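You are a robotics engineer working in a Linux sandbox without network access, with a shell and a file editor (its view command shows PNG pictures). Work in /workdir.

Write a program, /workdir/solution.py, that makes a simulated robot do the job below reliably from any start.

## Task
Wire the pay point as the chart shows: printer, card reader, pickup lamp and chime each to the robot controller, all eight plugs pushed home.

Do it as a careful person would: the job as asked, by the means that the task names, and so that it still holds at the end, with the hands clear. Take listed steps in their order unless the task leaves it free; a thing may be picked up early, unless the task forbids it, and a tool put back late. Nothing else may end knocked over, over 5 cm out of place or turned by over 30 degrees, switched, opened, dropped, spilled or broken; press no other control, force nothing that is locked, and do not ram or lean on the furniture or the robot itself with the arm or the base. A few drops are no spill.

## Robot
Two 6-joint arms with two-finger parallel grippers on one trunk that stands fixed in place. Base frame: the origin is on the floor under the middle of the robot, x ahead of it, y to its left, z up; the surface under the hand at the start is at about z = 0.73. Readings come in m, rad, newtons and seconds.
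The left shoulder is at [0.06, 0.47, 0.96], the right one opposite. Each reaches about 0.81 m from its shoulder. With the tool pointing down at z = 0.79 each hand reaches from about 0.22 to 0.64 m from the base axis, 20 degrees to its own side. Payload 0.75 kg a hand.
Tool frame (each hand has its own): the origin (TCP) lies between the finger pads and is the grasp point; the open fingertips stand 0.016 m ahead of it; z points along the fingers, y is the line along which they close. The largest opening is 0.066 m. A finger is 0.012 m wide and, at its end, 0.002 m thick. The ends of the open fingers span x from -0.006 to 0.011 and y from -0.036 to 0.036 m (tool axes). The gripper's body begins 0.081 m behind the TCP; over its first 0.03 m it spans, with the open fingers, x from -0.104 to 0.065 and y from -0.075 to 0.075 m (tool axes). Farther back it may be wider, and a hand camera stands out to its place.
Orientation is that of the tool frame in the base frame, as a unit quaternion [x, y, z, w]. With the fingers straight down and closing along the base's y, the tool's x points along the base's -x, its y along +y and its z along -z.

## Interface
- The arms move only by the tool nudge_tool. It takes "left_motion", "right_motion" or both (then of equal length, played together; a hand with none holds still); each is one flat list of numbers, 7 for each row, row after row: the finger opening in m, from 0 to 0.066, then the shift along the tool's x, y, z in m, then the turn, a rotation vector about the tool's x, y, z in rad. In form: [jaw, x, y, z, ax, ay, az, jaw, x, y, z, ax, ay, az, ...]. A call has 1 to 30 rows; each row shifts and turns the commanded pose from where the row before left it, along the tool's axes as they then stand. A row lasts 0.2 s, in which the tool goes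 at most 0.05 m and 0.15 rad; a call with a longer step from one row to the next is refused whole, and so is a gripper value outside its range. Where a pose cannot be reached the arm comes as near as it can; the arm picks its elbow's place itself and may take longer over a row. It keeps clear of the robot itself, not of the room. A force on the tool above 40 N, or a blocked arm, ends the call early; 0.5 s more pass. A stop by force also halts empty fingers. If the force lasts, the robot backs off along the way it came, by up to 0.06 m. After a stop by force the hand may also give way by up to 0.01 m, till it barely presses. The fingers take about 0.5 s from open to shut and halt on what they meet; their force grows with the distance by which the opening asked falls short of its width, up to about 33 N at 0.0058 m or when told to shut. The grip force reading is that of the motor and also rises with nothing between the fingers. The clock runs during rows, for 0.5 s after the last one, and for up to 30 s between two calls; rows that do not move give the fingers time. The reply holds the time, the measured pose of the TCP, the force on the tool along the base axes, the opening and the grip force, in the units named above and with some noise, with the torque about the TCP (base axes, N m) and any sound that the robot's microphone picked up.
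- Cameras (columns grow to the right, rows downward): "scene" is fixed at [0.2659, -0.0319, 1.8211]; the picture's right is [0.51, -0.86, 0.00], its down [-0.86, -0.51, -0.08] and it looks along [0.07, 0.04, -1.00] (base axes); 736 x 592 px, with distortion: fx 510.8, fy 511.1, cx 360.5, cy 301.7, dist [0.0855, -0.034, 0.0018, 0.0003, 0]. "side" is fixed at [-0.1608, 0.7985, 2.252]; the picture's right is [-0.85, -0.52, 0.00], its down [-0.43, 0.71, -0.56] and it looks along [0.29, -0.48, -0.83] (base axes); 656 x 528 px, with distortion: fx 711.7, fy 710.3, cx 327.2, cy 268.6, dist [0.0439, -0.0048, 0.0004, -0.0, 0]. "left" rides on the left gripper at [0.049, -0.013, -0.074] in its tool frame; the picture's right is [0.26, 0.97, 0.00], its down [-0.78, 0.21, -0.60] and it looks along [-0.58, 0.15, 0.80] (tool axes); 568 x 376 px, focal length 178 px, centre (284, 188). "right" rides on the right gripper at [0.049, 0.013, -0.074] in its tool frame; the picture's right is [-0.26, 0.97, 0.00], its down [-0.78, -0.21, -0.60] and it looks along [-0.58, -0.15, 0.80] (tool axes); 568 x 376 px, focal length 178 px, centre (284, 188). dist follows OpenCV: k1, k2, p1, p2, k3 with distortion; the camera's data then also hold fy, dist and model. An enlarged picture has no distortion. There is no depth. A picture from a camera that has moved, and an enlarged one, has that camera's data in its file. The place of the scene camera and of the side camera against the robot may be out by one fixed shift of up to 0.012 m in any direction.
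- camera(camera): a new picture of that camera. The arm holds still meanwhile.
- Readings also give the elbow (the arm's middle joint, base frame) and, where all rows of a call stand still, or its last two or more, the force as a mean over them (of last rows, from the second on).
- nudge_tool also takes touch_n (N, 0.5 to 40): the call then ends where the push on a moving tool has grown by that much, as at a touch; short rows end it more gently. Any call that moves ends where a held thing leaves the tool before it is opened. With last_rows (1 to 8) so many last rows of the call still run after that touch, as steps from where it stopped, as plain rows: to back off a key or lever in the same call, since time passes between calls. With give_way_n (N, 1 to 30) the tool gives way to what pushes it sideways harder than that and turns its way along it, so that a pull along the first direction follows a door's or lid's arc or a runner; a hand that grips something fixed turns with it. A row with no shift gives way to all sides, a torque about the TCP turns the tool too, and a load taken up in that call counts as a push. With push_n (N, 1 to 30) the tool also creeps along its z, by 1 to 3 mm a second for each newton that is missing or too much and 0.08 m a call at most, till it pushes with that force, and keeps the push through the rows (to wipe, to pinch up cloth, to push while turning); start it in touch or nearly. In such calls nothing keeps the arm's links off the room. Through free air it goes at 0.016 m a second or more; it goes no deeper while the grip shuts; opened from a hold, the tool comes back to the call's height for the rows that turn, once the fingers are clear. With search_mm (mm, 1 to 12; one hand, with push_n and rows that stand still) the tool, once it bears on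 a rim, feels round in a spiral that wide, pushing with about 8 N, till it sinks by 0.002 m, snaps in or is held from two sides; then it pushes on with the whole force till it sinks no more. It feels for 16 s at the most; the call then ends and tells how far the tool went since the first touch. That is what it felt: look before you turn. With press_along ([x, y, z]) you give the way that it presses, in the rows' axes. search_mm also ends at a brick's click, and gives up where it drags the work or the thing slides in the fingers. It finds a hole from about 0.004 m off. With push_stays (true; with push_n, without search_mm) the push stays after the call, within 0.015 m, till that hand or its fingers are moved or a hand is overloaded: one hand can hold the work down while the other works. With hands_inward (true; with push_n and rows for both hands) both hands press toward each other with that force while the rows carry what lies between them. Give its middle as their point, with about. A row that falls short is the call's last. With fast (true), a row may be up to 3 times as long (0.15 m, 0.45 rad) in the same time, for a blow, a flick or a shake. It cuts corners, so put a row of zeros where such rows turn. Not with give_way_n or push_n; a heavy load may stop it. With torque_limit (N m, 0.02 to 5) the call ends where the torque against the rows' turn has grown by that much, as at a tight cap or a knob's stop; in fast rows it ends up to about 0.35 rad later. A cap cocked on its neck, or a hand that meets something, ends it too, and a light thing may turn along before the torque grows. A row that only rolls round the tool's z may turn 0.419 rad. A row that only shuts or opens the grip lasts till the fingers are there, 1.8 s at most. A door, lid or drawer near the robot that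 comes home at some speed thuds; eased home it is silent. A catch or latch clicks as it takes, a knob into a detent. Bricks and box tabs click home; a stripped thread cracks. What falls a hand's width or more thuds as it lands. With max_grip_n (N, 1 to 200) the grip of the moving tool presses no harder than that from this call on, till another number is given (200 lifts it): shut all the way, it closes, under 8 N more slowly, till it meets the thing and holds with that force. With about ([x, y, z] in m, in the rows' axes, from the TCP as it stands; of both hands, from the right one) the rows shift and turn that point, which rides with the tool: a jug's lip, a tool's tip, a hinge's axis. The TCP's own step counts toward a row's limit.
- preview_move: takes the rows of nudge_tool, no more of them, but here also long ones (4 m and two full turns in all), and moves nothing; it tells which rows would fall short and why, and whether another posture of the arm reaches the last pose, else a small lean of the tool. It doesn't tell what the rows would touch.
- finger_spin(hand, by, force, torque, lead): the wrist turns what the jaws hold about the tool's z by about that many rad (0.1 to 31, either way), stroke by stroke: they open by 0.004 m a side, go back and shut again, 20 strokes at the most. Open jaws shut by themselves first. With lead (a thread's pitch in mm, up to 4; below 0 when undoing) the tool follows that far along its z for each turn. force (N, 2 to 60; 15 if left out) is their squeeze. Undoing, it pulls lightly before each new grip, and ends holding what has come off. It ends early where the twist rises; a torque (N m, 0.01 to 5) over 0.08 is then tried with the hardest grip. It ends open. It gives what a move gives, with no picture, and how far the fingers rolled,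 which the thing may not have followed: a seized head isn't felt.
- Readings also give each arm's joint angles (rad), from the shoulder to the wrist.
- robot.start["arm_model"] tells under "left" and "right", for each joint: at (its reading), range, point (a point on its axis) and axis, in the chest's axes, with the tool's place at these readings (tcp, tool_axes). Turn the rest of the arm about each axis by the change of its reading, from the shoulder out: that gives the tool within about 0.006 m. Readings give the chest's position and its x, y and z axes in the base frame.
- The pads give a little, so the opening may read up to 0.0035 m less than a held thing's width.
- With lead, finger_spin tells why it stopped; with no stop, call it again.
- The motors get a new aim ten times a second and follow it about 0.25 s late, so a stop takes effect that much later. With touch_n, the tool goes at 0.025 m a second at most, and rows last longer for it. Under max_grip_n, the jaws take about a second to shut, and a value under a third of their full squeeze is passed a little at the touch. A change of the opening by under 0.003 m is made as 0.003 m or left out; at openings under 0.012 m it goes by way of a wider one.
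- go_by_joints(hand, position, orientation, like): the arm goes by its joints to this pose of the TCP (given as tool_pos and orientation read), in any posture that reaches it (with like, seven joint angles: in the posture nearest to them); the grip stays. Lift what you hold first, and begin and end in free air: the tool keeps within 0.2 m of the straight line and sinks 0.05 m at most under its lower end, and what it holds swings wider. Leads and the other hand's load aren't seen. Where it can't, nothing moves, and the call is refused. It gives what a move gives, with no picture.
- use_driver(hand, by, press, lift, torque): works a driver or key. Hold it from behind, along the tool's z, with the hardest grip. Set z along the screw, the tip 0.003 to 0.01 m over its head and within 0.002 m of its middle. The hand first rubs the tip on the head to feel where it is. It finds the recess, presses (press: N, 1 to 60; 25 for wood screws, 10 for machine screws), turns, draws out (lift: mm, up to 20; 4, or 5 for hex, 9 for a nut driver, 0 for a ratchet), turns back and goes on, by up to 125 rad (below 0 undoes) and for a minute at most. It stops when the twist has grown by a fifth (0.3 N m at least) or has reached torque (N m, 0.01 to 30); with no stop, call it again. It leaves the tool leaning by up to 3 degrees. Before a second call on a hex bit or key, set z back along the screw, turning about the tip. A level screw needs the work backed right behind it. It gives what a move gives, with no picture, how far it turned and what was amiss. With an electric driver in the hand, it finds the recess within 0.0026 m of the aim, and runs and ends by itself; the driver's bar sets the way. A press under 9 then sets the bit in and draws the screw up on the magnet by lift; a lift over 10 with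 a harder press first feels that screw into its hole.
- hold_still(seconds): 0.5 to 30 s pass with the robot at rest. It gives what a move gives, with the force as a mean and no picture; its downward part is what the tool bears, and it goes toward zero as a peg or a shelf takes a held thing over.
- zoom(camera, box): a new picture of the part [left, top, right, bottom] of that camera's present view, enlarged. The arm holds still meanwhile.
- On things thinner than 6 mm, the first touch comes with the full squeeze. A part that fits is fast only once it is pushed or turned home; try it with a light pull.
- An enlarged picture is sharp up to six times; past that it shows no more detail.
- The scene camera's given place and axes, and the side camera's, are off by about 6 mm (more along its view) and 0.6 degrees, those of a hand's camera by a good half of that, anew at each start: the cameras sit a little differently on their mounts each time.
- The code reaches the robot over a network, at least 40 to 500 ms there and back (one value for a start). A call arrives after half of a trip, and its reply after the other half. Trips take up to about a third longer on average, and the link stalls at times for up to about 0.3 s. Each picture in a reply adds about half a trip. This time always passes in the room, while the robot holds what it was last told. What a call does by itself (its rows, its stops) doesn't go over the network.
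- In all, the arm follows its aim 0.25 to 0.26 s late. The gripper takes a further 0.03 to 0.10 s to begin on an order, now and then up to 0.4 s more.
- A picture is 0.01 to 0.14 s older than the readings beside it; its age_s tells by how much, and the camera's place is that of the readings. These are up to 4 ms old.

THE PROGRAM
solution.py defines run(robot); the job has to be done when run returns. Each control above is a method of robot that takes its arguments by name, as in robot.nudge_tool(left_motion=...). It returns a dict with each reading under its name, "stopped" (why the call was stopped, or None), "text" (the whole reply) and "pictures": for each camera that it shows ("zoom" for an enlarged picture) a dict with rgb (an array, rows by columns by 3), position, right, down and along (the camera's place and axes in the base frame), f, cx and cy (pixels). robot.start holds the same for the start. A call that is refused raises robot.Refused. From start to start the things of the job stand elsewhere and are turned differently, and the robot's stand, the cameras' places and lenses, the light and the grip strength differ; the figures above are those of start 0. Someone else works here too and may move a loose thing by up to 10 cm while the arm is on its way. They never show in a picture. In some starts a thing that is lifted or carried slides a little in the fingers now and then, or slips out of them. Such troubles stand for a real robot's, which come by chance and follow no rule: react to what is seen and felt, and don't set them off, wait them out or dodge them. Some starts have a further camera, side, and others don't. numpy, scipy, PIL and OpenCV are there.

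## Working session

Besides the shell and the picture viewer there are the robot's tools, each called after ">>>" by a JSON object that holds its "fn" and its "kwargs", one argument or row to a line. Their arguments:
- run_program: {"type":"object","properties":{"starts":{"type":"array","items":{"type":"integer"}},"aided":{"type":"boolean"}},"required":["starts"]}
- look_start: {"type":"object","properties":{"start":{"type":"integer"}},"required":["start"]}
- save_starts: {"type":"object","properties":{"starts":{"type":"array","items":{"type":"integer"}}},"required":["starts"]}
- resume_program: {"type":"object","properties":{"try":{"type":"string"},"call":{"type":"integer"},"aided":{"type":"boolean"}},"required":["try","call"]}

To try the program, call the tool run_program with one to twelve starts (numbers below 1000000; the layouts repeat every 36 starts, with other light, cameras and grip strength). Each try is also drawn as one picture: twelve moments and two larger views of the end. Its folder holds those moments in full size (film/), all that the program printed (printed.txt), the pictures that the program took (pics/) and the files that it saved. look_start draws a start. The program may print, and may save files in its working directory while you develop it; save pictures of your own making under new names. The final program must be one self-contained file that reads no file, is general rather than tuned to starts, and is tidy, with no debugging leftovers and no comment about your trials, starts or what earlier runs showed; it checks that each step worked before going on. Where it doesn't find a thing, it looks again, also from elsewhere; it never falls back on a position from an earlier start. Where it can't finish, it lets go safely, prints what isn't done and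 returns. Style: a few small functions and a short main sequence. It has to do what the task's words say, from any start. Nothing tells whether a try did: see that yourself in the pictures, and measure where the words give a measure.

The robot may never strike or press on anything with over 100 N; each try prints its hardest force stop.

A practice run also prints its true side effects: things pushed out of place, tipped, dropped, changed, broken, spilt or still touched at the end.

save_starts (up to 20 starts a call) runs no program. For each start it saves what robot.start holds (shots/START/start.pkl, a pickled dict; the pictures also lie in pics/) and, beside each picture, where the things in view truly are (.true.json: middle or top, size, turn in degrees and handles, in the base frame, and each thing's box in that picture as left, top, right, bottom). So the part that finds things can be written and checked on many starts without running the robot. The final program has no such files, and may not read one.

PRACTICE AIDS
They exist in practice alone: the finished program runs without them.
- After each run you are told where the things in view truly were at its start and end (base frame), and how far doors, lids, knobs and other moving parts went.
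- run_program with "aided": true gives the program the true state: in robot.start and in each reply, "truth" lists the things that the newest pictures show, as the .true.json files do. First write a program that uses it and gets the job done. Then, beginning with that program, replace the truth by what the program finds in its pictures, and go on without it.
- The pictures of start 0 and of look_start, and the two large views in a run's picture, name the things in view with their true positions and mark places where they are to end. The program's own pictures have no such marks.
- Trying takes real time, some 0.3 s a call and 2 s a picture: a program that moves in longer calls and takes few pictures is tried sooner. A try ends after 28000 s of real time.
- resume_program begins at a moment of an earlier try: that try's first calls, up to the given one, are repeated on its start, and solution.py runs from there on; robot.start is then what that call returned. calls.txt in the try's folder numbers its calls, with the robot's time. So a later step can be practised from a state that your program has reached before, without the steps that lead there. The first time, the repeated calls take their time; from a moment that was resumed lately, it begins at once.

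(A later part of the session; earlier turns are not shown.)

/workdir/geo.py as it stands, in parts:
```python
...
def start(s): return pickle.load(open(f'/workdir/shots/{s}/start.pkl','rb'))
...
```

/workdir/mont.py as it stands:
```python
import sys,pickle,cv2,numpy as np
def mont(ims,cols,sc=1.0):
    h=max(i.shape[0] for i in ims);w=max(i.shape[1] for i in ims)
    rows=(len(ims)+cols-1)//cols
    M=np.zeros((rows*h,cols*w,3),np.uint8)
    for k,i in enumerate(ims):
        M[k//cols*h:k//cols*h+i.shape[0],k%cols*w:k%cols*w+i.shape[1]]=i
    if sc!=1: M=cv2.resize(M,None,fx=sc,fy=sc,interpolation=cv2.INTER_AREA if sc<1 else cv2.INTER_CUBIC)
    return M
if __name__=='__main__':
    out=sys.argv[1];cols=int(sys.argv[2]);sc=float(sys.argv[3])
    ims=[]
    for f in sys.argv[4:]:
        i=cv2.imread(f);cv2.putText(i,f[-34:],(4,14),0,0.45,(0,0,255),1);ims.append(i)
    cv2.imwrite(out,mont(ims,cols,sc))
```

>>> {"fn": "run_program", "kwargs": {
  "starts": [0],
  "aided": true
}}

```text
start 0: the program ran to its end; ended at 34 s after 37 calls; force stops 0; side effects: none; picture: runs/003_start0/film.png
truly, at the start (base frame, m): blue lead middle [0.364, 0.039, 0.733]; blue plug middle [0.494, -0.013, 0.737], turned -76.0 degrees; blue plug middle [0.454, 0.146, 0.737], turned -76.0 degrees; white lead middle [0.367, 0.383, 0.733]; white plug middle [0.406, 0.251, 0.736], turned -127.0 degrees; white plug middle [0.505, 0.381, 0.736], turned -127.0 degrees; red lead middle [0.303, -0.393, 0.733]; red plug middle [0.378, -0.276, 0.736], turned -69.0 degrees; red plug middle [0.437, -0.428, 0.736], turned -69.0 degrees; green lead middle [0.384, -0.224, 0.733]; green plug middle [0.485, -0.126, 0.736], turned -82.0 degrees; green plug middle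 [0.509, -0.288, 0.736], turned -82.0 degrees
truly, at the end (base frame, m): blue lead middle [0.364, 0.039, 0.733]; blue plug middle [0.494, -0.013, 0.737], turned -76.0 degrees; blue plug middle [0.454, 0.146, 0.737], turned -76.0 degrees; white lead middle [0.367, 0.383, 0.733]; white plug middle [0.406, 0.251, 0.736], turned -127.0 degrees; white plug middle [0.505, 0.381, 0.736], turned -127.0 degrees; red lead middle [0.303, -0.393, 0.733]; red plug middle [0.378, -0.276, 0.736], turned -69.0 degrees; red plug middle [0.437, -0.428, 0.736], turned -69.0 degrees; green lead middle [0.384, -0.224, 0.733]; green plug middle [0.485, -0.126, 0.736], turned -82.0 degrees; green plug middle [0.509, -0.288, 0.736], turned -82.0 degrees; wiring chart middle [0.765, -0.045, 0.863], turned -93.0 degrees
': array([0.2158, 0.2094, 0.9538]), 'along': array([ 0.9552,  0.1573, -0.2506]), 'f': 336.2, 'cx': 284.0, 'cy': 186.1, 'age_s': 0.045, 'rgb': (376, 568, 3)}
{'position': array([ 0.3943, -0.0019,  0.8259]), 'right': array([-0.2024,  0.9651, -0.1661]), 'down': array([0.2157, 0.2094, 0.9538]), 'along': array([ 0.9553,  0.1572, -0.2506]), 'f': 504.4, 'cx': 284.0, 'cy': 250.5, 'age_s': 0.021, 'rgb': (376, 568, 3)}
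PREVIEW every row is in reach
left [0.35 0.25 0.95] err [-0.8 -3.7  0.3] [-0.6559 -0.1662 -0.2068] None [] 17.5 3.085836887359619
PREVIEW every row is in reach
right [ 0.42 -0.3   0.9 ] err [ 2.2 -1.5  4.9] [ 0.5978 -0.5286 -1.1336] None [] 19.9 2.279738426208496
PREVIEW every row is in reach
right [ 0.48 -0.37  0.8 ] err [-3.1  2.5  2.8] [ 0.3968  0.0869 -0.1152] None [] 22.2 2.052659511566162
{'position': array([ 0.3964, -0.354 ,  0.8352]), 'right': array([0.2057, 0.9669, 0.151 ]), 'down': array([ 0.2946, -0.2083,  0.9327]), 'along': array([ 0.9333, -0.1474, -0.3276]), 'f': 504.4, 'cx': 284.0, 'cy': 250.5, 'age_s': 0.032, 'rgb': (376, 568, 3)}
PREVIEW every row is in reach
right [ 0.48 -0.24  0.8 ] err [ 0.5 -1.9  2.2] [ 0.2127 -0.1662 -0.2935] None [] 25.7 1.6191086769104004
{'position': array([ 0.4003, -0.2277,  0.8346]), 'right': array([0.218 , 0.9642, 0.1512]), 'down': array([ 0.2906, -0.2121,  0.933 ]), 'along': array([ 0.9316, -0.1595, -0.3264]), 'f': 504.4, 'cx': 284.0, 'cy': 250.5, 'age_s': 0.032, 'rgb': (376, 568, 3)}
PREVIEW every row is in reach
right [ 0.48 -0.09  0.8 ] err [ 3.1 -4.1  1.8] [-0.2246 -0.1662 -0.4314] None [] 29.1 1.2541940212249756
{'position': array([ 0.4029, -0.0792,  0.8341]), 'right': array([0.2184, 0.965 , 0.1452]), 'down': array([ 0.2895, -0.2062,  0.9347]), 'along': array([ 0.932 , -0.1621, -0.3244]), 'f': 336.2, 'cx': 284.0, 'cy': 186.1, 'age_s': 0.045, 'rgb': (376, 568, 3)}
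{'position': array([ 0.4029, -0.0791,  0.8341]), 'right': array([0.2183, 0.965 , 0.1453]), 'down': array([ 0.2894, -0.2062,  0.9347]), 'along': array([ 0.932 , -0.1621, -0.3243]), 'f': 504.4, 'cx': 284.0, 'cy': 250.5, 'age_s': 0.025, 'rgb': (376, 568, 3)}
PREVIEW every row is in reach
right [ 0.48 -0.09  0.8 ] err [ 4.2 -2.2  1.6] [-0.1093 -0.1662 -0.0345] None [] 32.6 1.3706095218658447
{'position': array([ 0.2659, -0.0319,  1.8211]), 'right': array([ 0.5135, -0.8581,  0.    ]), 'down': array([-0.8552, -0.5117, -0.0819]), 'along': array([ 0.0702,  0.042 , -0.9966]), 'f': 1265.9, 'cx': 151.2, 'cy': 494.0, 'age_s': 0.041, 'rgb': (589, 736, 3)}
```

```bash
cd /workdir; ls -R runs/003_start0; cat runs/003_start0/printed.txt | cut -c1-400 | head -80; cat runs/003_start0/calls.txt | cut -c1-200 | head -20
```

```text
runs/003_start0:
calls.txt
film
film.png
log.pkl
pics
printed.txt
solution.py

runs/003_start0/film:
00_0s.png
01_5s.png
02_5s.png
03_10s.png
04_17s.png
05_17s.png
06_23s.png
07_23s.png
08_29s.png
09_33s.png
10_33s.png
11_34s.png

runs/003_start0/pics:
000_left.json
000_left.png
000_right.json
000_right.png
000_scene.json
000_scene.png
000_side.json
000_side.png
006_left.json
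006_left.png
007_zoom.json
007_zoom.png
008_zoom.json
008_zoom.png
011_left.json
011_left.png
012_zoom.json
012_zoom.png
016_left.json
016_left.png
017_zoom.json
017_zoom.png
018_zoom.json
018_zoom.png
026_right.json
026_right.png
028_zoom.json
028_zoom.png
031_right.json
031_right.png
032_zoom.json
032_zoom.png
036_right.json
036_right.png
037_zoom.json
037_zoom.png
038_zoom.json
038_zoom.png
041_scene.json
041_scene.png
042_zoom.json
042_zoom.png
PREVIEW every row is in reach
left [0.42 0.27 0.9 ] err [ 0.9 -4.4  5.8] [-0.9434  0.1962 -0.0571] None [] 3.1 2.9006128311157227
time_s: 3.1
left_tool_pos: [0.4209, 0.2656, 0.9058]
left_orientation: [-0.002, 0.954, -0.008, 0.299]
left_ft_force: [0.9, 0.1, 0.4]
left_torque: [0.04, 0.0, 0.01]
left_width: 0.066
left_grip_force: 0.1
left_joint angles: [0.686, 0.077, 0.0, 2.157, -0.759, 0.534, 1.281]
left_elbow: [0.124, 0.418, 1.2549]
right_tool_pos: [0.391, -0.2789, 1.0695]
right_orientation: [-0.002, 1.0, -0.005, -0.009]
right_ft_force: [-0.1, -0.8, -0.3]
right_torque: [0.0, -0.02, 0.02]
right_width: 0.066
right_grip_force: 0.0
right_joint angles: [0.524, 0.093, 0.0, 1.424, 0.0, 1.646, 0.52]
right_elbow: [0.1349, -0.4261, 1.253]
left joints allow a turn about the tool's z of: [4.363, -1.745]
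chest position: [-0.0, -0.0002, 0.9601]
chest axes: [[1.0, 0.0, 0.0], [0.0, 1.0, 0.0], [0.0, 0.0, 1.0]]
dict_keys(['stopped', 'text', 'time_s', 'left_tool_pos', 'left_orientation', 'left_ft_force', 'left_torque', 'left_width', 'left_grip_force', 'left_joint angles', 'left_elbow', 'right_tool_pos', 'right_orientation', 'right_ft_force', 'right_torque', 'right_width', 'right_grip_force', 'right_joint angles', 'right_elbow', "left joints allow a turn about the tool's z of", 'chest position', 'chest axe
PREVIEW every row is in reach
left [0.48 0.29 0.8 ] err [-4.2 -2.1  1.7] [-0.6155  0.5586  0.0463] None [] 5.1 1.6811695098876953
{'position': array([0.394 , 0.276 , 0.8342]), 'right': array([-0.2051,  0.9666, -0.1537]), 'down': array([0.3005, 0.2117, 0.93  ]), 'along': array([ 0.9315,  0.1446, -0.3339]), 'f': 504.4, 'cx': 284.0, 'cy': 250.5, 'age_s': 0.052, 'rgb': (376, 568, 3)}
{'position': array([0.3941, 0.276 , 0.8342]), 'right': array([-0.2051,  0.9665, -0.1539]), 'down': array([0.3003, 0.2118, 0.93  ]), 'along': array([ 0.9315,  0.1446, -0.3338]), 'f': 1008.7, 'cx': 284.0, 'cy': 330.0, 'age_s': 0.031, 'rgb': (376, 568, 3)}
5.68 times; it has an f, cx and cy of its own
PREVIEW every row is in reach
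left [0.48 0.14 0.8 ] err [-2.4  1.4  0.9] [-0.5062  0.1962  0.0808] None [] 9.0 2.0499138832092285
{'position': array([0.3962, 0.1281, 0.8336]), 'right': array([-0.2144,  0.9646, -0.1539]), 'down': array([0.2971, 0.2145, 0.9305]), 'along': array([ 0.9304,  0.1539, -0.3325]), 'f': 504.4, 'cx': 284.0, 'cy': 250.5, 'age_s': 0.041, 'rgb': (376, 568, 3)}
PREVIEW every row is in reach
left [0.48 0.01 0.8 ] err [-1.3  1.4  0.7] [-0.0491  0.3764  0.4698] None [] 12.4 2.909069299697876
{'position': array([ 0.3943, -0.0019,  0.8259]), 'right': array([-0.2025,  0.9651, -0.166 ]), 'down': array([0.2158, 0.2094, 0.9538]), 'along': array([ 0.9552,  0.1573, -0.2506]), 'f': 336.2, 'cx': 284.0, 'cy': 186.1, 'age_s': 0.045, 'rgb': (376, 568, 3)}
{'position': array([ 0.3943, -0.0019,  0.8259]), 'right': array([-0.2024,  0.9651, -0.1661]), 'down': array([0.2157, 0.2094, 0.9538]), 'along': array([ 0.9553,  0.1572, -0.2506]), 'f': 504.4, 'cx': 284.0, 'cy': 250.5, 'age_s': 0.021, 'rgb': (376, 568, 3)}
PREVIEW every row is in reach
left [0.35 0.25 0.95] err [-0.8 -3.7  0.3] [-0.6559 -0.1662 -0.2068] None [] 17.5 3.085836887359619
PREVIEW every row is in reach
right [ 0.42 -0.3   0.9 ] err [ 2.2 -1.5  4.9] [ 0.5978 -0.5286 -1.1336] None [] 19.9 2.279738426208496
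PREVIEW every row is in reach
right [ 0.48 -0.37  0.8 ] err [-3.1  2.5  2.8] [ 0.3968  0.0869 -0.1152] None [] 22.2 2.052659511566162
{'position': array([ 0.3964, -0.354 ,  0.8352]), 'right': array([0.2057, 0.9669, 0.151 ]), 'down': array([ 0.2946, -0.2083,  0.9327]), 'along': array([ 0.9333, -0.1474, -0.3276]), 'f': 504.4, 'cx': 284.0, 'cy': 250.5, 'age_s': 0.032, 'rgb': (376, 568, 3)}
PREVIEW every row is in reach
right [ 0.48 -0.24  0.8 ] err [ 0.5 -1.9  2.2] [ 0.2127 -0.1662 -0.2935] None [] 25.7 1.6191086769104004
{'position': array([ 0.4003, -0.2277,  0.8346]), 'right': array([0.218 , 0.9642, 0.1512]), 'down': array([ 0.2906, -0.2121,  0.933 ]), 'along': array([ 0.9316, -0.1595, -0.3264]), 'f': 504.4, 'cx': 284.0, 'cy': 250.5, 'age_s': 0.032, 'rgb': (376, 568, 3)}
PREVIEW every row is in reach
right [ 0.48 -0.09  0.8 ] err [ 3.1 -4.1  1.8] [-0.2246 -0.1662 -0.4314] None [] 29.1 1.2541940212249756
{'position': array([ 0.4029, -0.0792,  0.8341]), 'right': array([0.2184, 0.965 , 0.1452]), 'down': array([ 0.2895, -0.2062,  0.9347]), 'along': array([ 0.932 , -0.1621, -0.3244]), 'f': 336.2, 'cx': 284.0, 'cy': 186.1, 'age_s': 0.045, 'rgb': (376, 568, 3)}
{'position': array([ 0.4029, -0.0791,  0.8341]), 'right': array([0.2183, 0.965 , 0.1453]), 'down': array([ 0.2894, -0.2062,  0.9347]), 'along': array([ 0.932 , -0.1621, -0.3243]), 'f': 504.4, 'cx': 284.0, 'cy': 250.5, 'age_s': 0.025, 'rgb': (376, 568, 3)}
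PREVIEW every row is in reach
right [ 0.48 -0.09  0.8 ] err [ 4.2 -2.2  1.6] [-0.1093 -0.1662 -0.0345] None [] 32.6 1.3706095218658447
{'position': array([ 0.2659, -0.0319,  1.8211]), 'right': array([ 0.5135, -0.8581,  0.    ]), 'down': array([-0.8552, -0.5117, -0.0819]), 'along': array([ 0.0702,  0.042 , -0.9966]), 'f': 1265.9, 'cx': 151.2, 'cy': 494.0, 'age_s': 0.041, 'rgb': (589, 736, 3)}
1 0.2 s preview_move
2 3.1 s nudge_tool
3 3.5 s preview_move
4 5.1 s nudge_tool
5 5.5 s camera
6 6.0 s zoom
7 6.5 s zoom
8 7.1 s preview_move
9 9.0 s nudge_tool
10 9.3 s camera
11 9.9 s zoom
12 10.4 s preview_move
13 12.4 s nudge_tool
14 12.8 s camera
15 13.3 s zoom
16 13.9 s zoom
17 14.4 s preview_move
18 17.5 s nudge_tool
19 17.9 s preview_move
20 19.9 s nudge_tool
```

View /workdir/runs/003_start0/film.png

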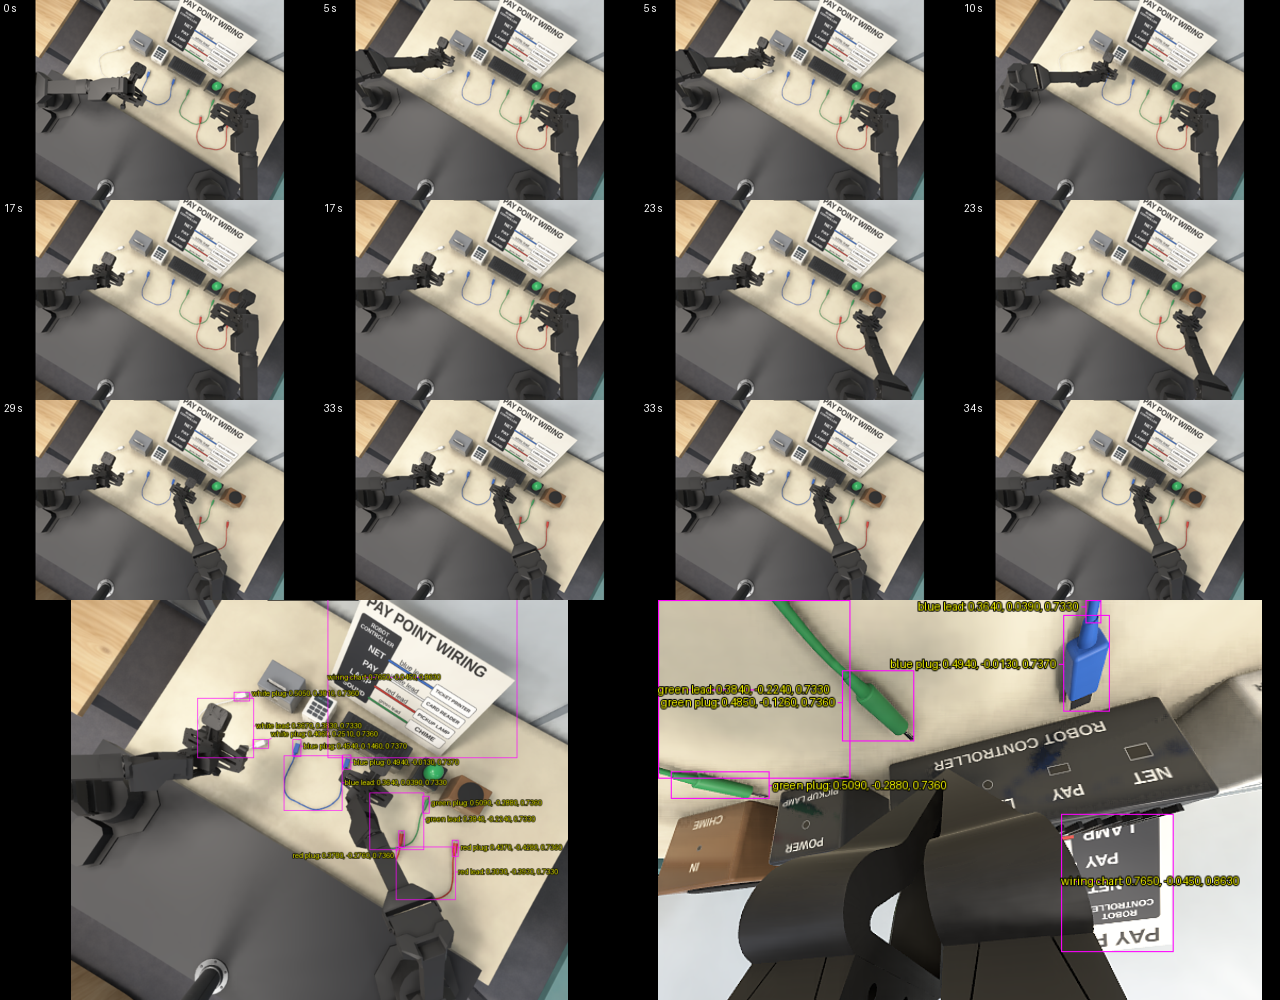

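```bash
cd /workdir; P=runs/003_start0/pics; cat > montr.py <<'E'
import sys,cv2
from mont import mont
out=sys.argv[1];cols=int(sys.argv[2]);sc=float(sys.argv[3])
ims=[]
for f in sys.argv[4:]:
    i=cv2.imread(f)[::-1,::-1].copy();cv2.putText(i,f[-14:],(4,14),0,0.45,(0,0,255),1);ims.append(i)
cv2.imwrite(out,mont(ims,cols,sc))
E
python3 montr.py v/a.png 3 1.15 $P/006_left.png $P/007_zoom.png $P/008_zoom.png $P/011_left.png $P/012_zoom.png $P/016_left.png $P/017_zoom.png $P/018_zoom.png $P/026_right.png $P/028_zoom.png $P/031_right.png $P/032_zoom.png $P/036_right.png $P/037_zoom.png $P/038_zoom.png
```

```text
(no output)
```

View /workdir/v/a.png

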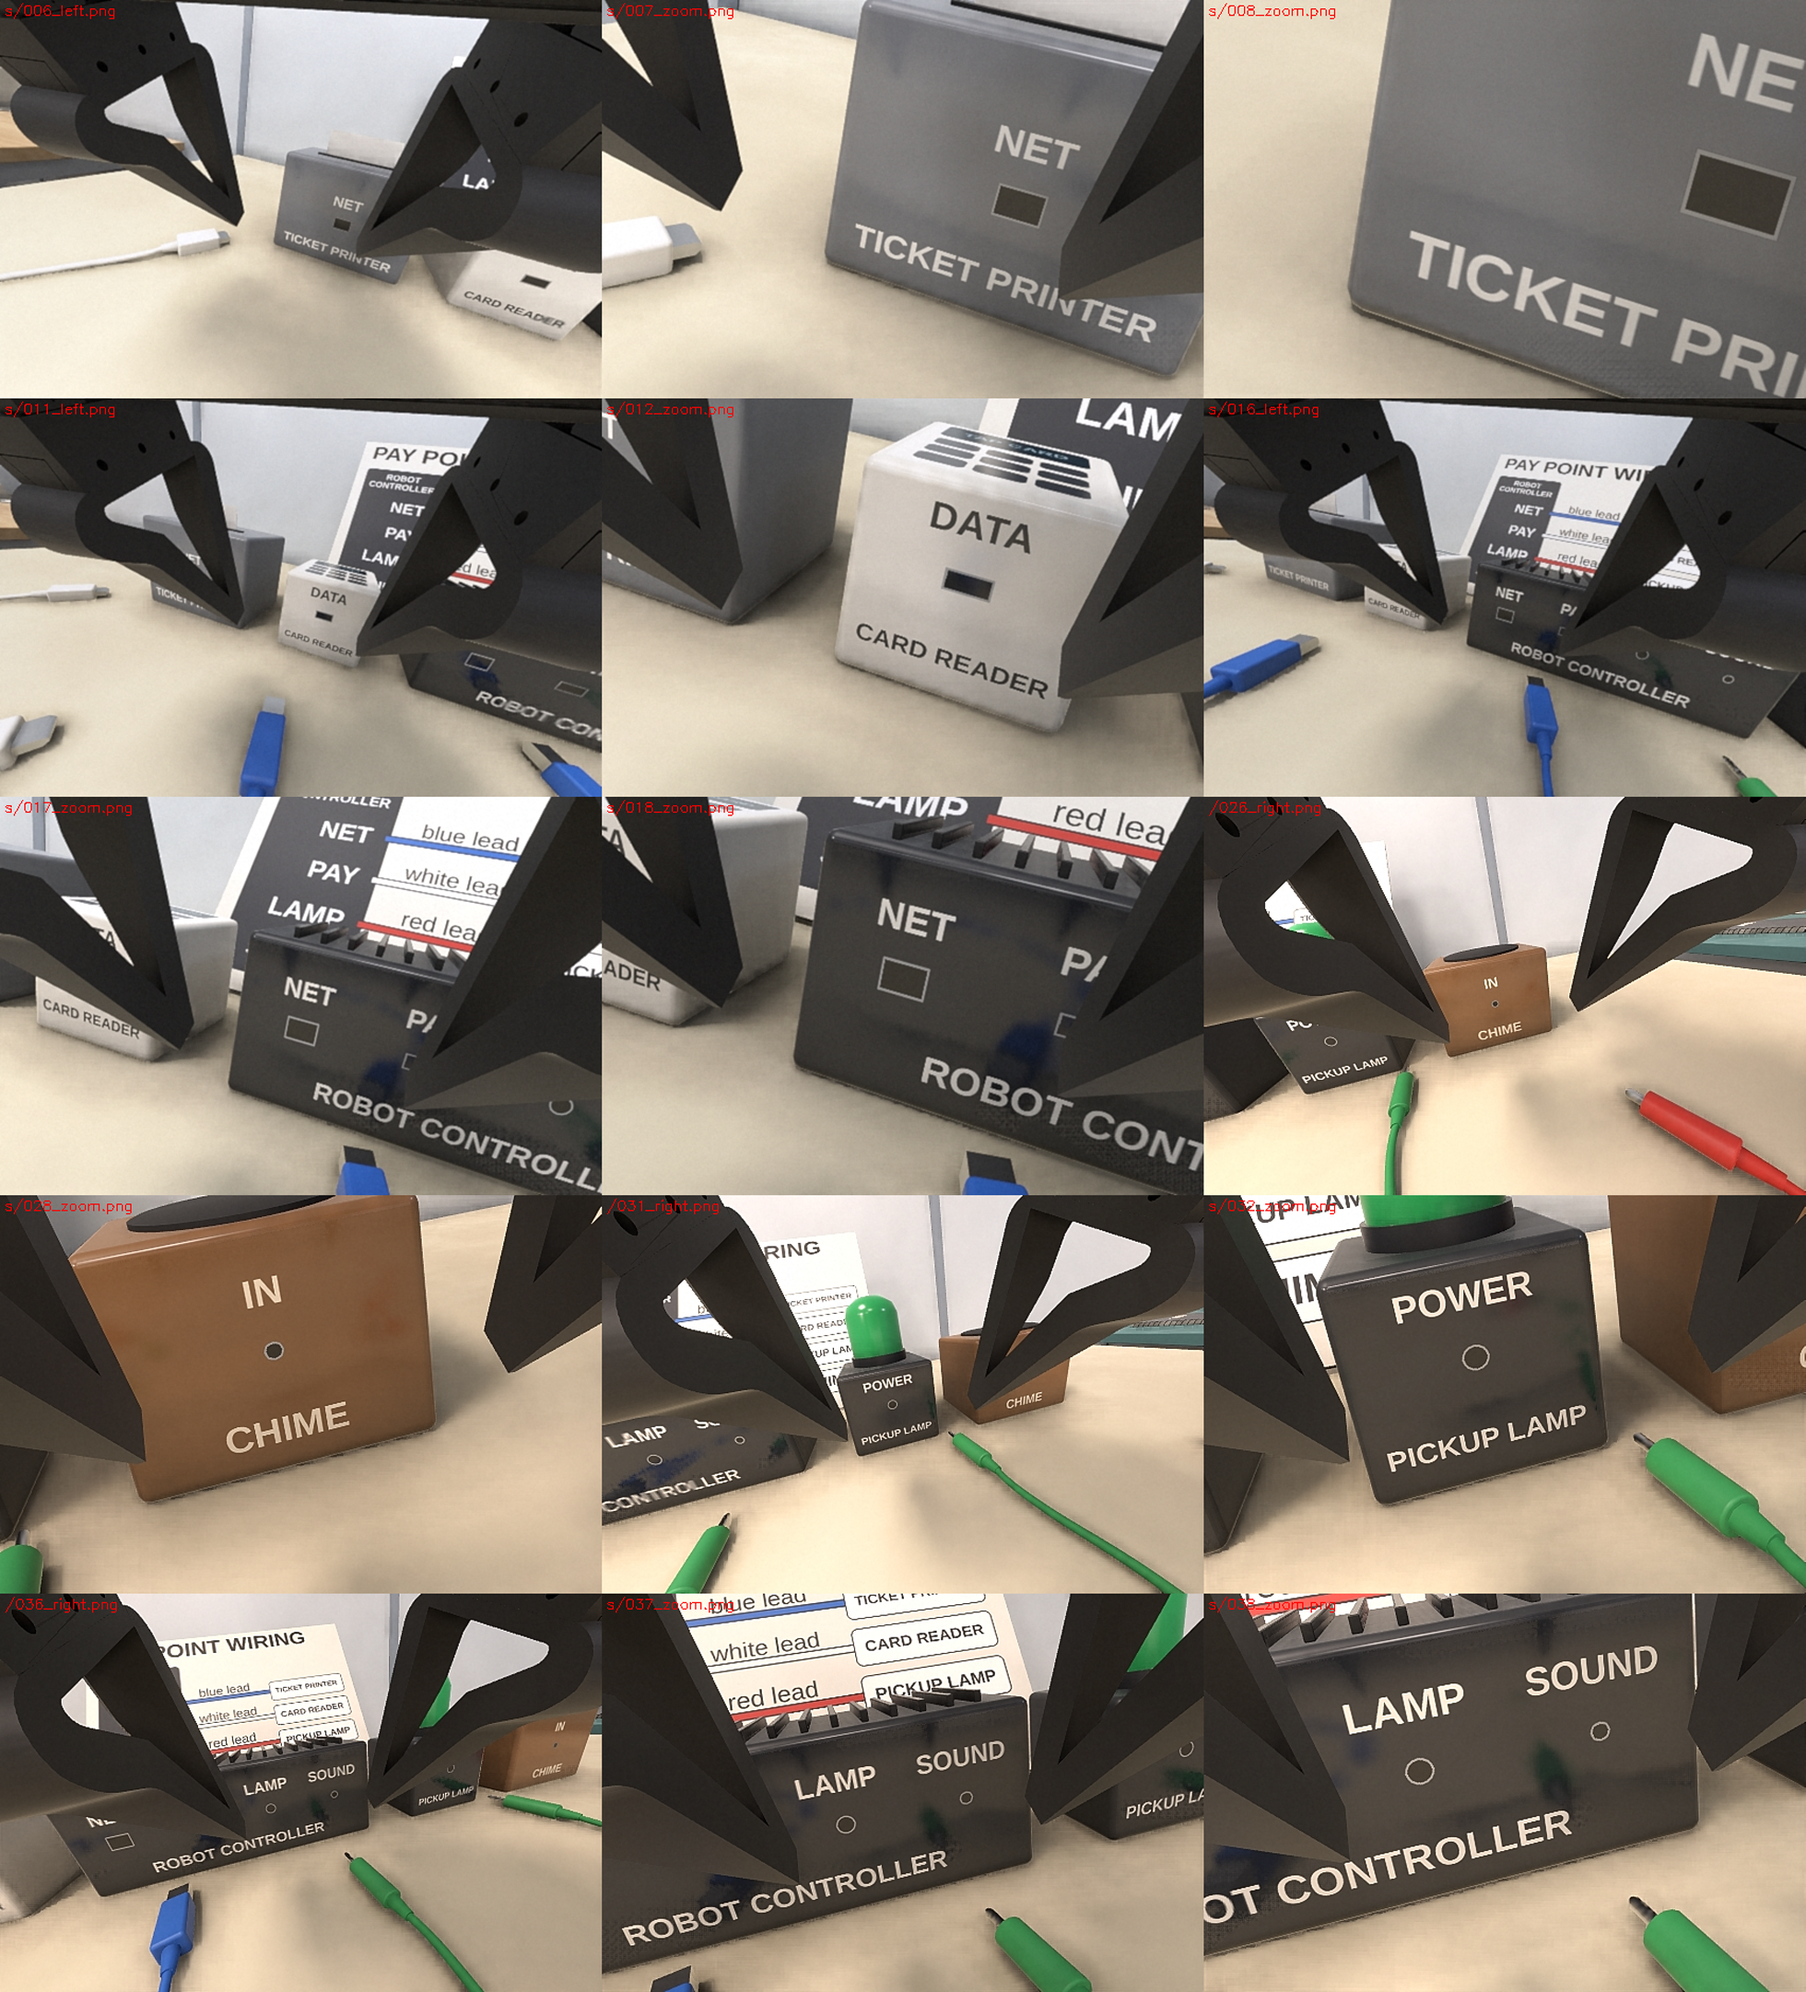

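```bash
cd /workdir; cat > solution.py <<'E'
import numpy as np, time, pickle
from scipy.spatial.transform import Rotation as Rot
np.set_printoptions(precision=4,suppress=True,linewidth=200)
def pose(r,h): return np.array(r[h+'_tool_pos']),Rot.from_quat(r[h+'_orientation'])
def ori(tilt,yaw=0): return Rot.from_euler('z',yaw,degrees=True)*Rot.from_euler('y',180-tilt,degrees=True)
def rows(p0,R0,p1,R1,jaw,step=0.04,astep=0.12):
    rv=(R0.inv()*R1).as_rotvec()
    n=int(max(1,np.ceil(np.linalg.norm(p1-p0)/step),np.ceil(np.linalg.norm(rv)/astep)))
    out=[];R=R0
    for i in range(n):
        out+=[jaw,*R.inv().apply((p1-p0)/n),*(rv/n)];R=R*Rot.from_rotvec(rv/n)
    return [float(v) for v in out]
def px(p,X):
    d=np.array(X)-p['position']
    return np.array([p['cx']+p['f']*(d@p['right'])/(d@p['along']),p['cy']+p['f']*(d@p['down'])/(d@p['along'])])
def run(robot):
    log=[]
    t0=time.time();print('t0',t0)
    cmd={h:pose(robot.start,h) for h in('left','right')}
    def go(h,p,R,jaw=0.066,**k):
        p=np.array(p,float)
        m=rows(*cmd[h],p,R,jaw)
        r=robot.nudge_tool(**{h+'_motion':m},**k);cmd[h]=(p,R)
        r['cmd']=(h,p,R.as_quat());log.append(r)
        if r['stopped']: print(r['stopped'])
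        return r
    def zoom(cam,c,w,H):
        W,Hh=(568,376) if cam in('left','right') else (736,592)
        u=np.clip(c[0],w/2,W-w/2);v=np.clip(c[1],H/2,Hh-H/2)
        r=robot.zoom(camera=cam,box=[int(u-w/2),int(v-H/2),int(u+w/2),int(v+H/2)]);r['cam']=cam;log.append(r);return r
    go('left',[0.30,0.40,0.95],ori(20));go('right',[0.30,-0.45,0.95],ori(20))
    sc=robot.start['pictures']['scene']
    for y in np.linspace(0.28,-0.36,5): zoom('scene',px(sc,[0.54,y,0.75]),140,112)
    rng=np.random.default_rng(1)
    for h,ys in(('left',[0.38,0.3,0.22,0.15,0.08,0.03,-0.02,-0.06]),('right',[-0.45,-0.37,-0.3,-0.23,-0.16,-0.1,-0.05,0.0])):
        for i,y in enumerate(ys):
            x=rng.uniform(0.40,0.47);tilt=rng.uniform(35,50);z=rng.uniform(0.82,0.86);yaw=rng.uniform(-10,10)+(-1 if h=='left' else 1)*(i*3-8)
            go(h,[x,y,z],ori(tilt,yaw))
            r=robot.camera(camera=h);r['cam']=h;log.append(r)
            zoom(h,px(r['pictures'][h],[0.555,y,0.755]),284,188)
        go(h,[0.30,0.4*np.sign(ys[0]),0.95],ori(20))
    print('t1',time.time(),time.time()-t0)
    pickle.dump(log,open('log.pkl','wb'))
E
```

```text
(no output)
```

>>> {"fn": "run_program", "kwargs": {
  "starts": [24,18,4],
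  "aided": true
}}

```text
start 24: the program ran to its end; ended at 47 s after 57 calls; force stops 0; side effects: none; picture: runs/004_start24/film.png
truly, at the start (base frame, m): blue lead middle [0.306, 0.003, 0.734]; blue plug middle [0.389, -0.111, 0.737], turned -110.0 degrees; blue plug middle [0.439, 0.045, 0.737], turned -108.0 degrees; white lead middle [0.417, 0.367, 0.733]; white plug middle [0.473, 0.24, 0.736], turned -120.0 degrees; white plug middle [0.555, 0.383, 0.736], turned -120.0 degrees; red lead middle [0.256, -0.18, 0.734]; red plug middle [0.393, -0.177, 0.736], turned -124.0 degrees; red plug middle [0.301, -0.312, 0.736], turned -126.0 degrees; green lead middle [0.35, -0.153, 0.733]; green plug middle [0.472, -0.083, 0.736], turned -96.0 degrees; green plug middle [0.456, -0.246, 0.736], turned -96.0 degrees
truly, at the end (base frame, m): blue lead middle [0.306, 0.003, 0.734]; blue plug middle [0.389, -0.111, 0.737], turned -110.0 degrees; blue plug middle [0.439, 0.045, 0.737], turned -108.0 degrees; white lead middle [0.417, 0.367, 0.733]; white plug middle [0.473, 0.24, 0.736], turned -120.0 degrees; white plug middle [0.555, 0.383, 0.736], turned -120.0 degrees; red lead middle [0.256, -0.18, 0.734]; red plug middle [0.393, -0.177, 0.736], turned -124.0 degrees; red plug middle [0.301, -0.312, 0.736], turned -126.0 degrees; green lead middle [0.35, -0.153, 0.733]; green plug middle [0.472, -0.083, 0.736], turned -96.0 degrees; green plug middle [0.456, -0.246, 0.736], turned -96.0 degrees
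t0 1798166706.4784331
t1 1798166783.4659088 76.9874758720398

start 18: the program ran to its end; ended at 63 s after 57 calls; force stops 0; side effects: none; picture: runs/004_start18/film.png
truly, at the start (base frame, m): blue lead middle [0.355, 0.063, 0.733]; blue plug middle [0.474, -0.012, 0.737], turned -86.0 degrees; blue plug middle [0.464, 0.152, 0.737], turned -86.0 degrees; white lead middle [0.339, 0.327, 0.733]; white plug middle [0.412, 0.21, 0.736], turned -112.0 degrees; white plug middle [0.473, 0.362, 0.736], turned -112.0 degrees; red lead middle [0.302, -0.401, 0.733]; red plug middle [0.413, -0.318, 0.736], turned -89.0 degrees; red plug middle [0.415, -0.481, 0.736], turned -89.0 degrees; green lead middle [0.31, -0.11, 0.733]; green plug middle [0.384, 0.009, 0.736], turned -68.0 degrees; green plug middle [0.447, -0.143, 0.736], turned -68.0 degrees
truly, at the end (base frame, m): blue lead middle [0.355, 0.063, 0.733]; blue plug middle [0.474, -0.012, 0.737], turned -86.0 degrees; blue plug middle [0.464, 0.152, 0.737], turned -86.0 degrees; white lead middle [0.339, 0.327, 0.733]; white plug middle [0.412, 0.21, 0.736], turned -112.0 degrees; white plug middle [0.473, 0.362, 0.736], turned -112.0 degrees; red lead middle [0.302, -0.401, 0.733]; red plug middle [0.413, -0.318, 0.736], turned -89.0 degrees; red plug middle [0.415, -0.481, 0.736], turned -89.0 degrees; green lead middle [0.31, -0.11, 0.733]; green plug middle [0.384, 0.009, 0.736], turned -68.0 degrees; green plug middle [0.447, -0.143, 0.736], turned -68.0 degrees
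t0 1798166705.6962512
t1 1798166799.3634083 93.66715741157532

start 4: the program ran to its end; ended at 32 s after 57 calls; force stops 0; side effects: none; picture: runs/004_start4/film.png
truly, at the start (base frame, m): blue lead middle [0.37, 0.053, 0.733]; blue plug middle [0.489, -0.02, 0.737], turned -85.0 degrees; blue plug middle [0.477, 0.143, 0.737], turned -86.0 degrees; white lead middle [0.31, 0.285, 0.733]; white plug middle [0.408, 0.187, 0.736], turned -99.0 degrees; white plug middle [0.433, 0.349, 0.736], turned -99.0 degrees; red lead middle [0.344, -0.331, 0.733]; red plug middle [0.479, -0.301, 0.736], turned -114.0 degrees; red plug middle [0.413, -0.451, 0.736], turned -114.0 degrees; green lead middle [0.371, -0.157, 0.733]; green plug middle [0.472, -0.059, 0.736], turned -82.0 degrees; green plug middle [0.496, -0.222, 0.736], turned -82.0 degrees
truly, at the end (base frame, m): blue lead middle [0.37, 0.053, 0.733]; blue plug middle [0.489, -0.02, 0.737], turned -85.0 degrees; blue plug middle [0.477, 0.143, 0.737], turned -86.0 degrees; white lead middle [0.31, 0.285, 0.733]; white plug middle [0.408, 0.187, 0.736], turned -99.0 degrees; white plug middle [0.433, 0.349, 0.736], turned -99.0 degrees; red lead middle [0.344, -0.331, 0.733]; red plug middle [0.479, -0.301, 0.736], turned -114.0 degrees; red plug middle [0.413, -0.451, 0.736], turned -114.0 degrees; green lead middle [0.371, -0.157, 0.733]; green plug middle [0.472, -0.059, 0.736], turned -82.0 degrees; green plug middle [0.496, -0.222, 0.736], turned -82.0 degrees
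t0 1798166705.7072597
t1 1798166769.2132533 63.505993604660034
```

```bash
cd /workdir; cat runs/00[4-6]*/printed.txt; ls runs; ls /usr/share/fonts 2>/dev/null; python3 -c "
from PIL import ImageFont, features; print(features.check('freetype2'), ImageFont.load_default(40))"; pip list 2>/dev/null
```

```text
t0 1798166705.6962512
t1 1798166799.3634083 93.66715741157532
t0 1798166706.4784331
t1 1798166783.4659088 76.9874758720398
t0 1798166705.7072597
t1 1798166769.2132533 63.505993604660034
003_start0
004_start18
004_start24
004_start4
True <PIL.ImageFont.FreeTypeFont object at 0x7f16cfa757f0>
```

```bash
cd /workdir; python3 mont.py v/a.png 5 0.53 runs/004_start24/pics/00[4-8]_zoom.png runs/004_start4/pics/00[4-8]_zoom.png runs/004_start18/pics/00[4-8]_zoom.png; ls runs/004_start24/pics | head -30;  python3 - <<'E'
import pickle,cv2
from mont import mont
L=pickle.load(open('runs/004_start24/log.pkl','rb'))
ims=[r['pictures']['zoom']['rgb'][::-1,::-1,::-1] for r in L if 'zoom' in r.get('pictures',{}) and r['cam']!='scene']
cv2.imwrite('v/b.png',mont(ims,4,0.85))
ims=[]
for s in (24,4):
  L=pickle.load(open(f'runs/004_start{s}/log.pkl','rb'))
  ims+=[r['pictures']['zoom']['rgb'][...,::-1] for r in L if 'zoom' in r.get('pictures',{}) and r['cam']=='scene']
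cv2.imwrite('v/a.png',mont(ims,5,0.53))
print(L[3].keys(), L[3].get('truth'))
E
```

```text
000_left.json
000_left.png
000_right.json
000_right.png
000_scene.json
000_scene.png
000_side.json
000_side.png
003_zoom.json
003_zoom.png
005_zoom.json
005_zoom.png
006_zoom.json
006_zoom.png
007_zoom.json
007_zoom.png
008_zoom.json
008_zoom.png
010_left.json
010_left.png
011_zoom.json
011_zoom.png
014_left.json
014_left.png
015_zoom.json
015_zoom.png
017_left.json
017_left.png
018_zoom.json
018_zoom.png
dict_keys(['stopped', 'text', '5.27 times; it has an f, cx and cy of its own', 'truth', 'pictures', 'cam']) [{'name': 'blue lead', 'centre': [0.37, 0.053, 0.733], 'corners': [[0.333, 0.124, 0.732], [0.343, -0.017, 0.732], [0.465, -0.022, 0.737], [0.452, 0.142, 0.737]], 'top_z': 0.737}, {'name': 'blue plug', 'centre': [0.489, -0.02, 0.737], 'size': [0.015, 0.014, 0.053], 'yaw': -85.0, 'tilt': 90, 'foot_top_z': [0.73, 0.744]}, {'name': 'blue plug', 'centre': [0.477, 0.143, 0.737], 'size': [0.015, 0.014, 0.053], 'yaw': -86.0, 'tilt': 90, 'foot_top_z': [0.73, 0.744]}, {'name': 'white lead', 'centre': [0.31, 0.285, 0.733], 'corners': [[0.27, 0.22, 0.732], [0.386, 0.19, 0.736], [0.411, 0.352, 0.736], [0.289, 0.362, 0.732]], 'top_z': 0.736}, {'name': 'white plug', 'centre': [0.408, 0.187, 0.736], 'size': [0.017, 0.012, 0.049], 'yaw': -99.0, 'tilt': 90, 'foot_top_z': [0.73, 0.742]}, {'name': 'white plug', 'centre': [0.433, 0.349, 0.736], 'size': [0.017, 0.012, 0.049], 'yaw': -99.0, 'tilt': 90, 'foot_top_z': [0.73, 0.742]}, {'name': 'red lead', 'centre': [0.344, -0.331, 0.733], 'corners': [[0.286, -0.386, 0.732], [0.393, -0.442, 0.736], [0.458, -0.291, 0.736], [0.341, -0.253, 0.732]], 'top_z': 0.736}, {'name': 'red plug', 'centre': [0.479, -0.301, 0.736], 'size': [0.013, 0.013, 0.05], 'yaw':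 -114.0, 'tilt': 90, 'foot_top_z': [0.73, 0.743]}, {'name': 'red plug', 'centre': [0.413, -0.451, 0.736], 'size': [0.013, 0.013, 0.05], 'yaw': -114.0, 'tilt': 90, 'foot_top_z': [0.73, 0.743]}, {'name': 'green lead', 'centre': [0.371, -0.157, 0.733], 'corners': [[0.328, -0.089, 0.732], [0.352, -0.231, 0.732], [0.471, -0.225, 0.736], [0.448, -0.063, 0.736]], 'top_z': 0.736}, {'name': 'green plug', 'centre': [0.472, -0.059, 0.736], 'size': [0.012, 0.012, 0.054], 'yaw': -82.0, 'tilt': 90, 'foot_top_z': [0.73, 0.742]}, {'name': 'green plug', 'centre': [0.496, -0.222, 0.736], 'size': [0.012, 0.012, 0.054], 'yaw': -82.0, 'tilt': 90, 'foot_top_z': [0.73, 0.742]}]
```

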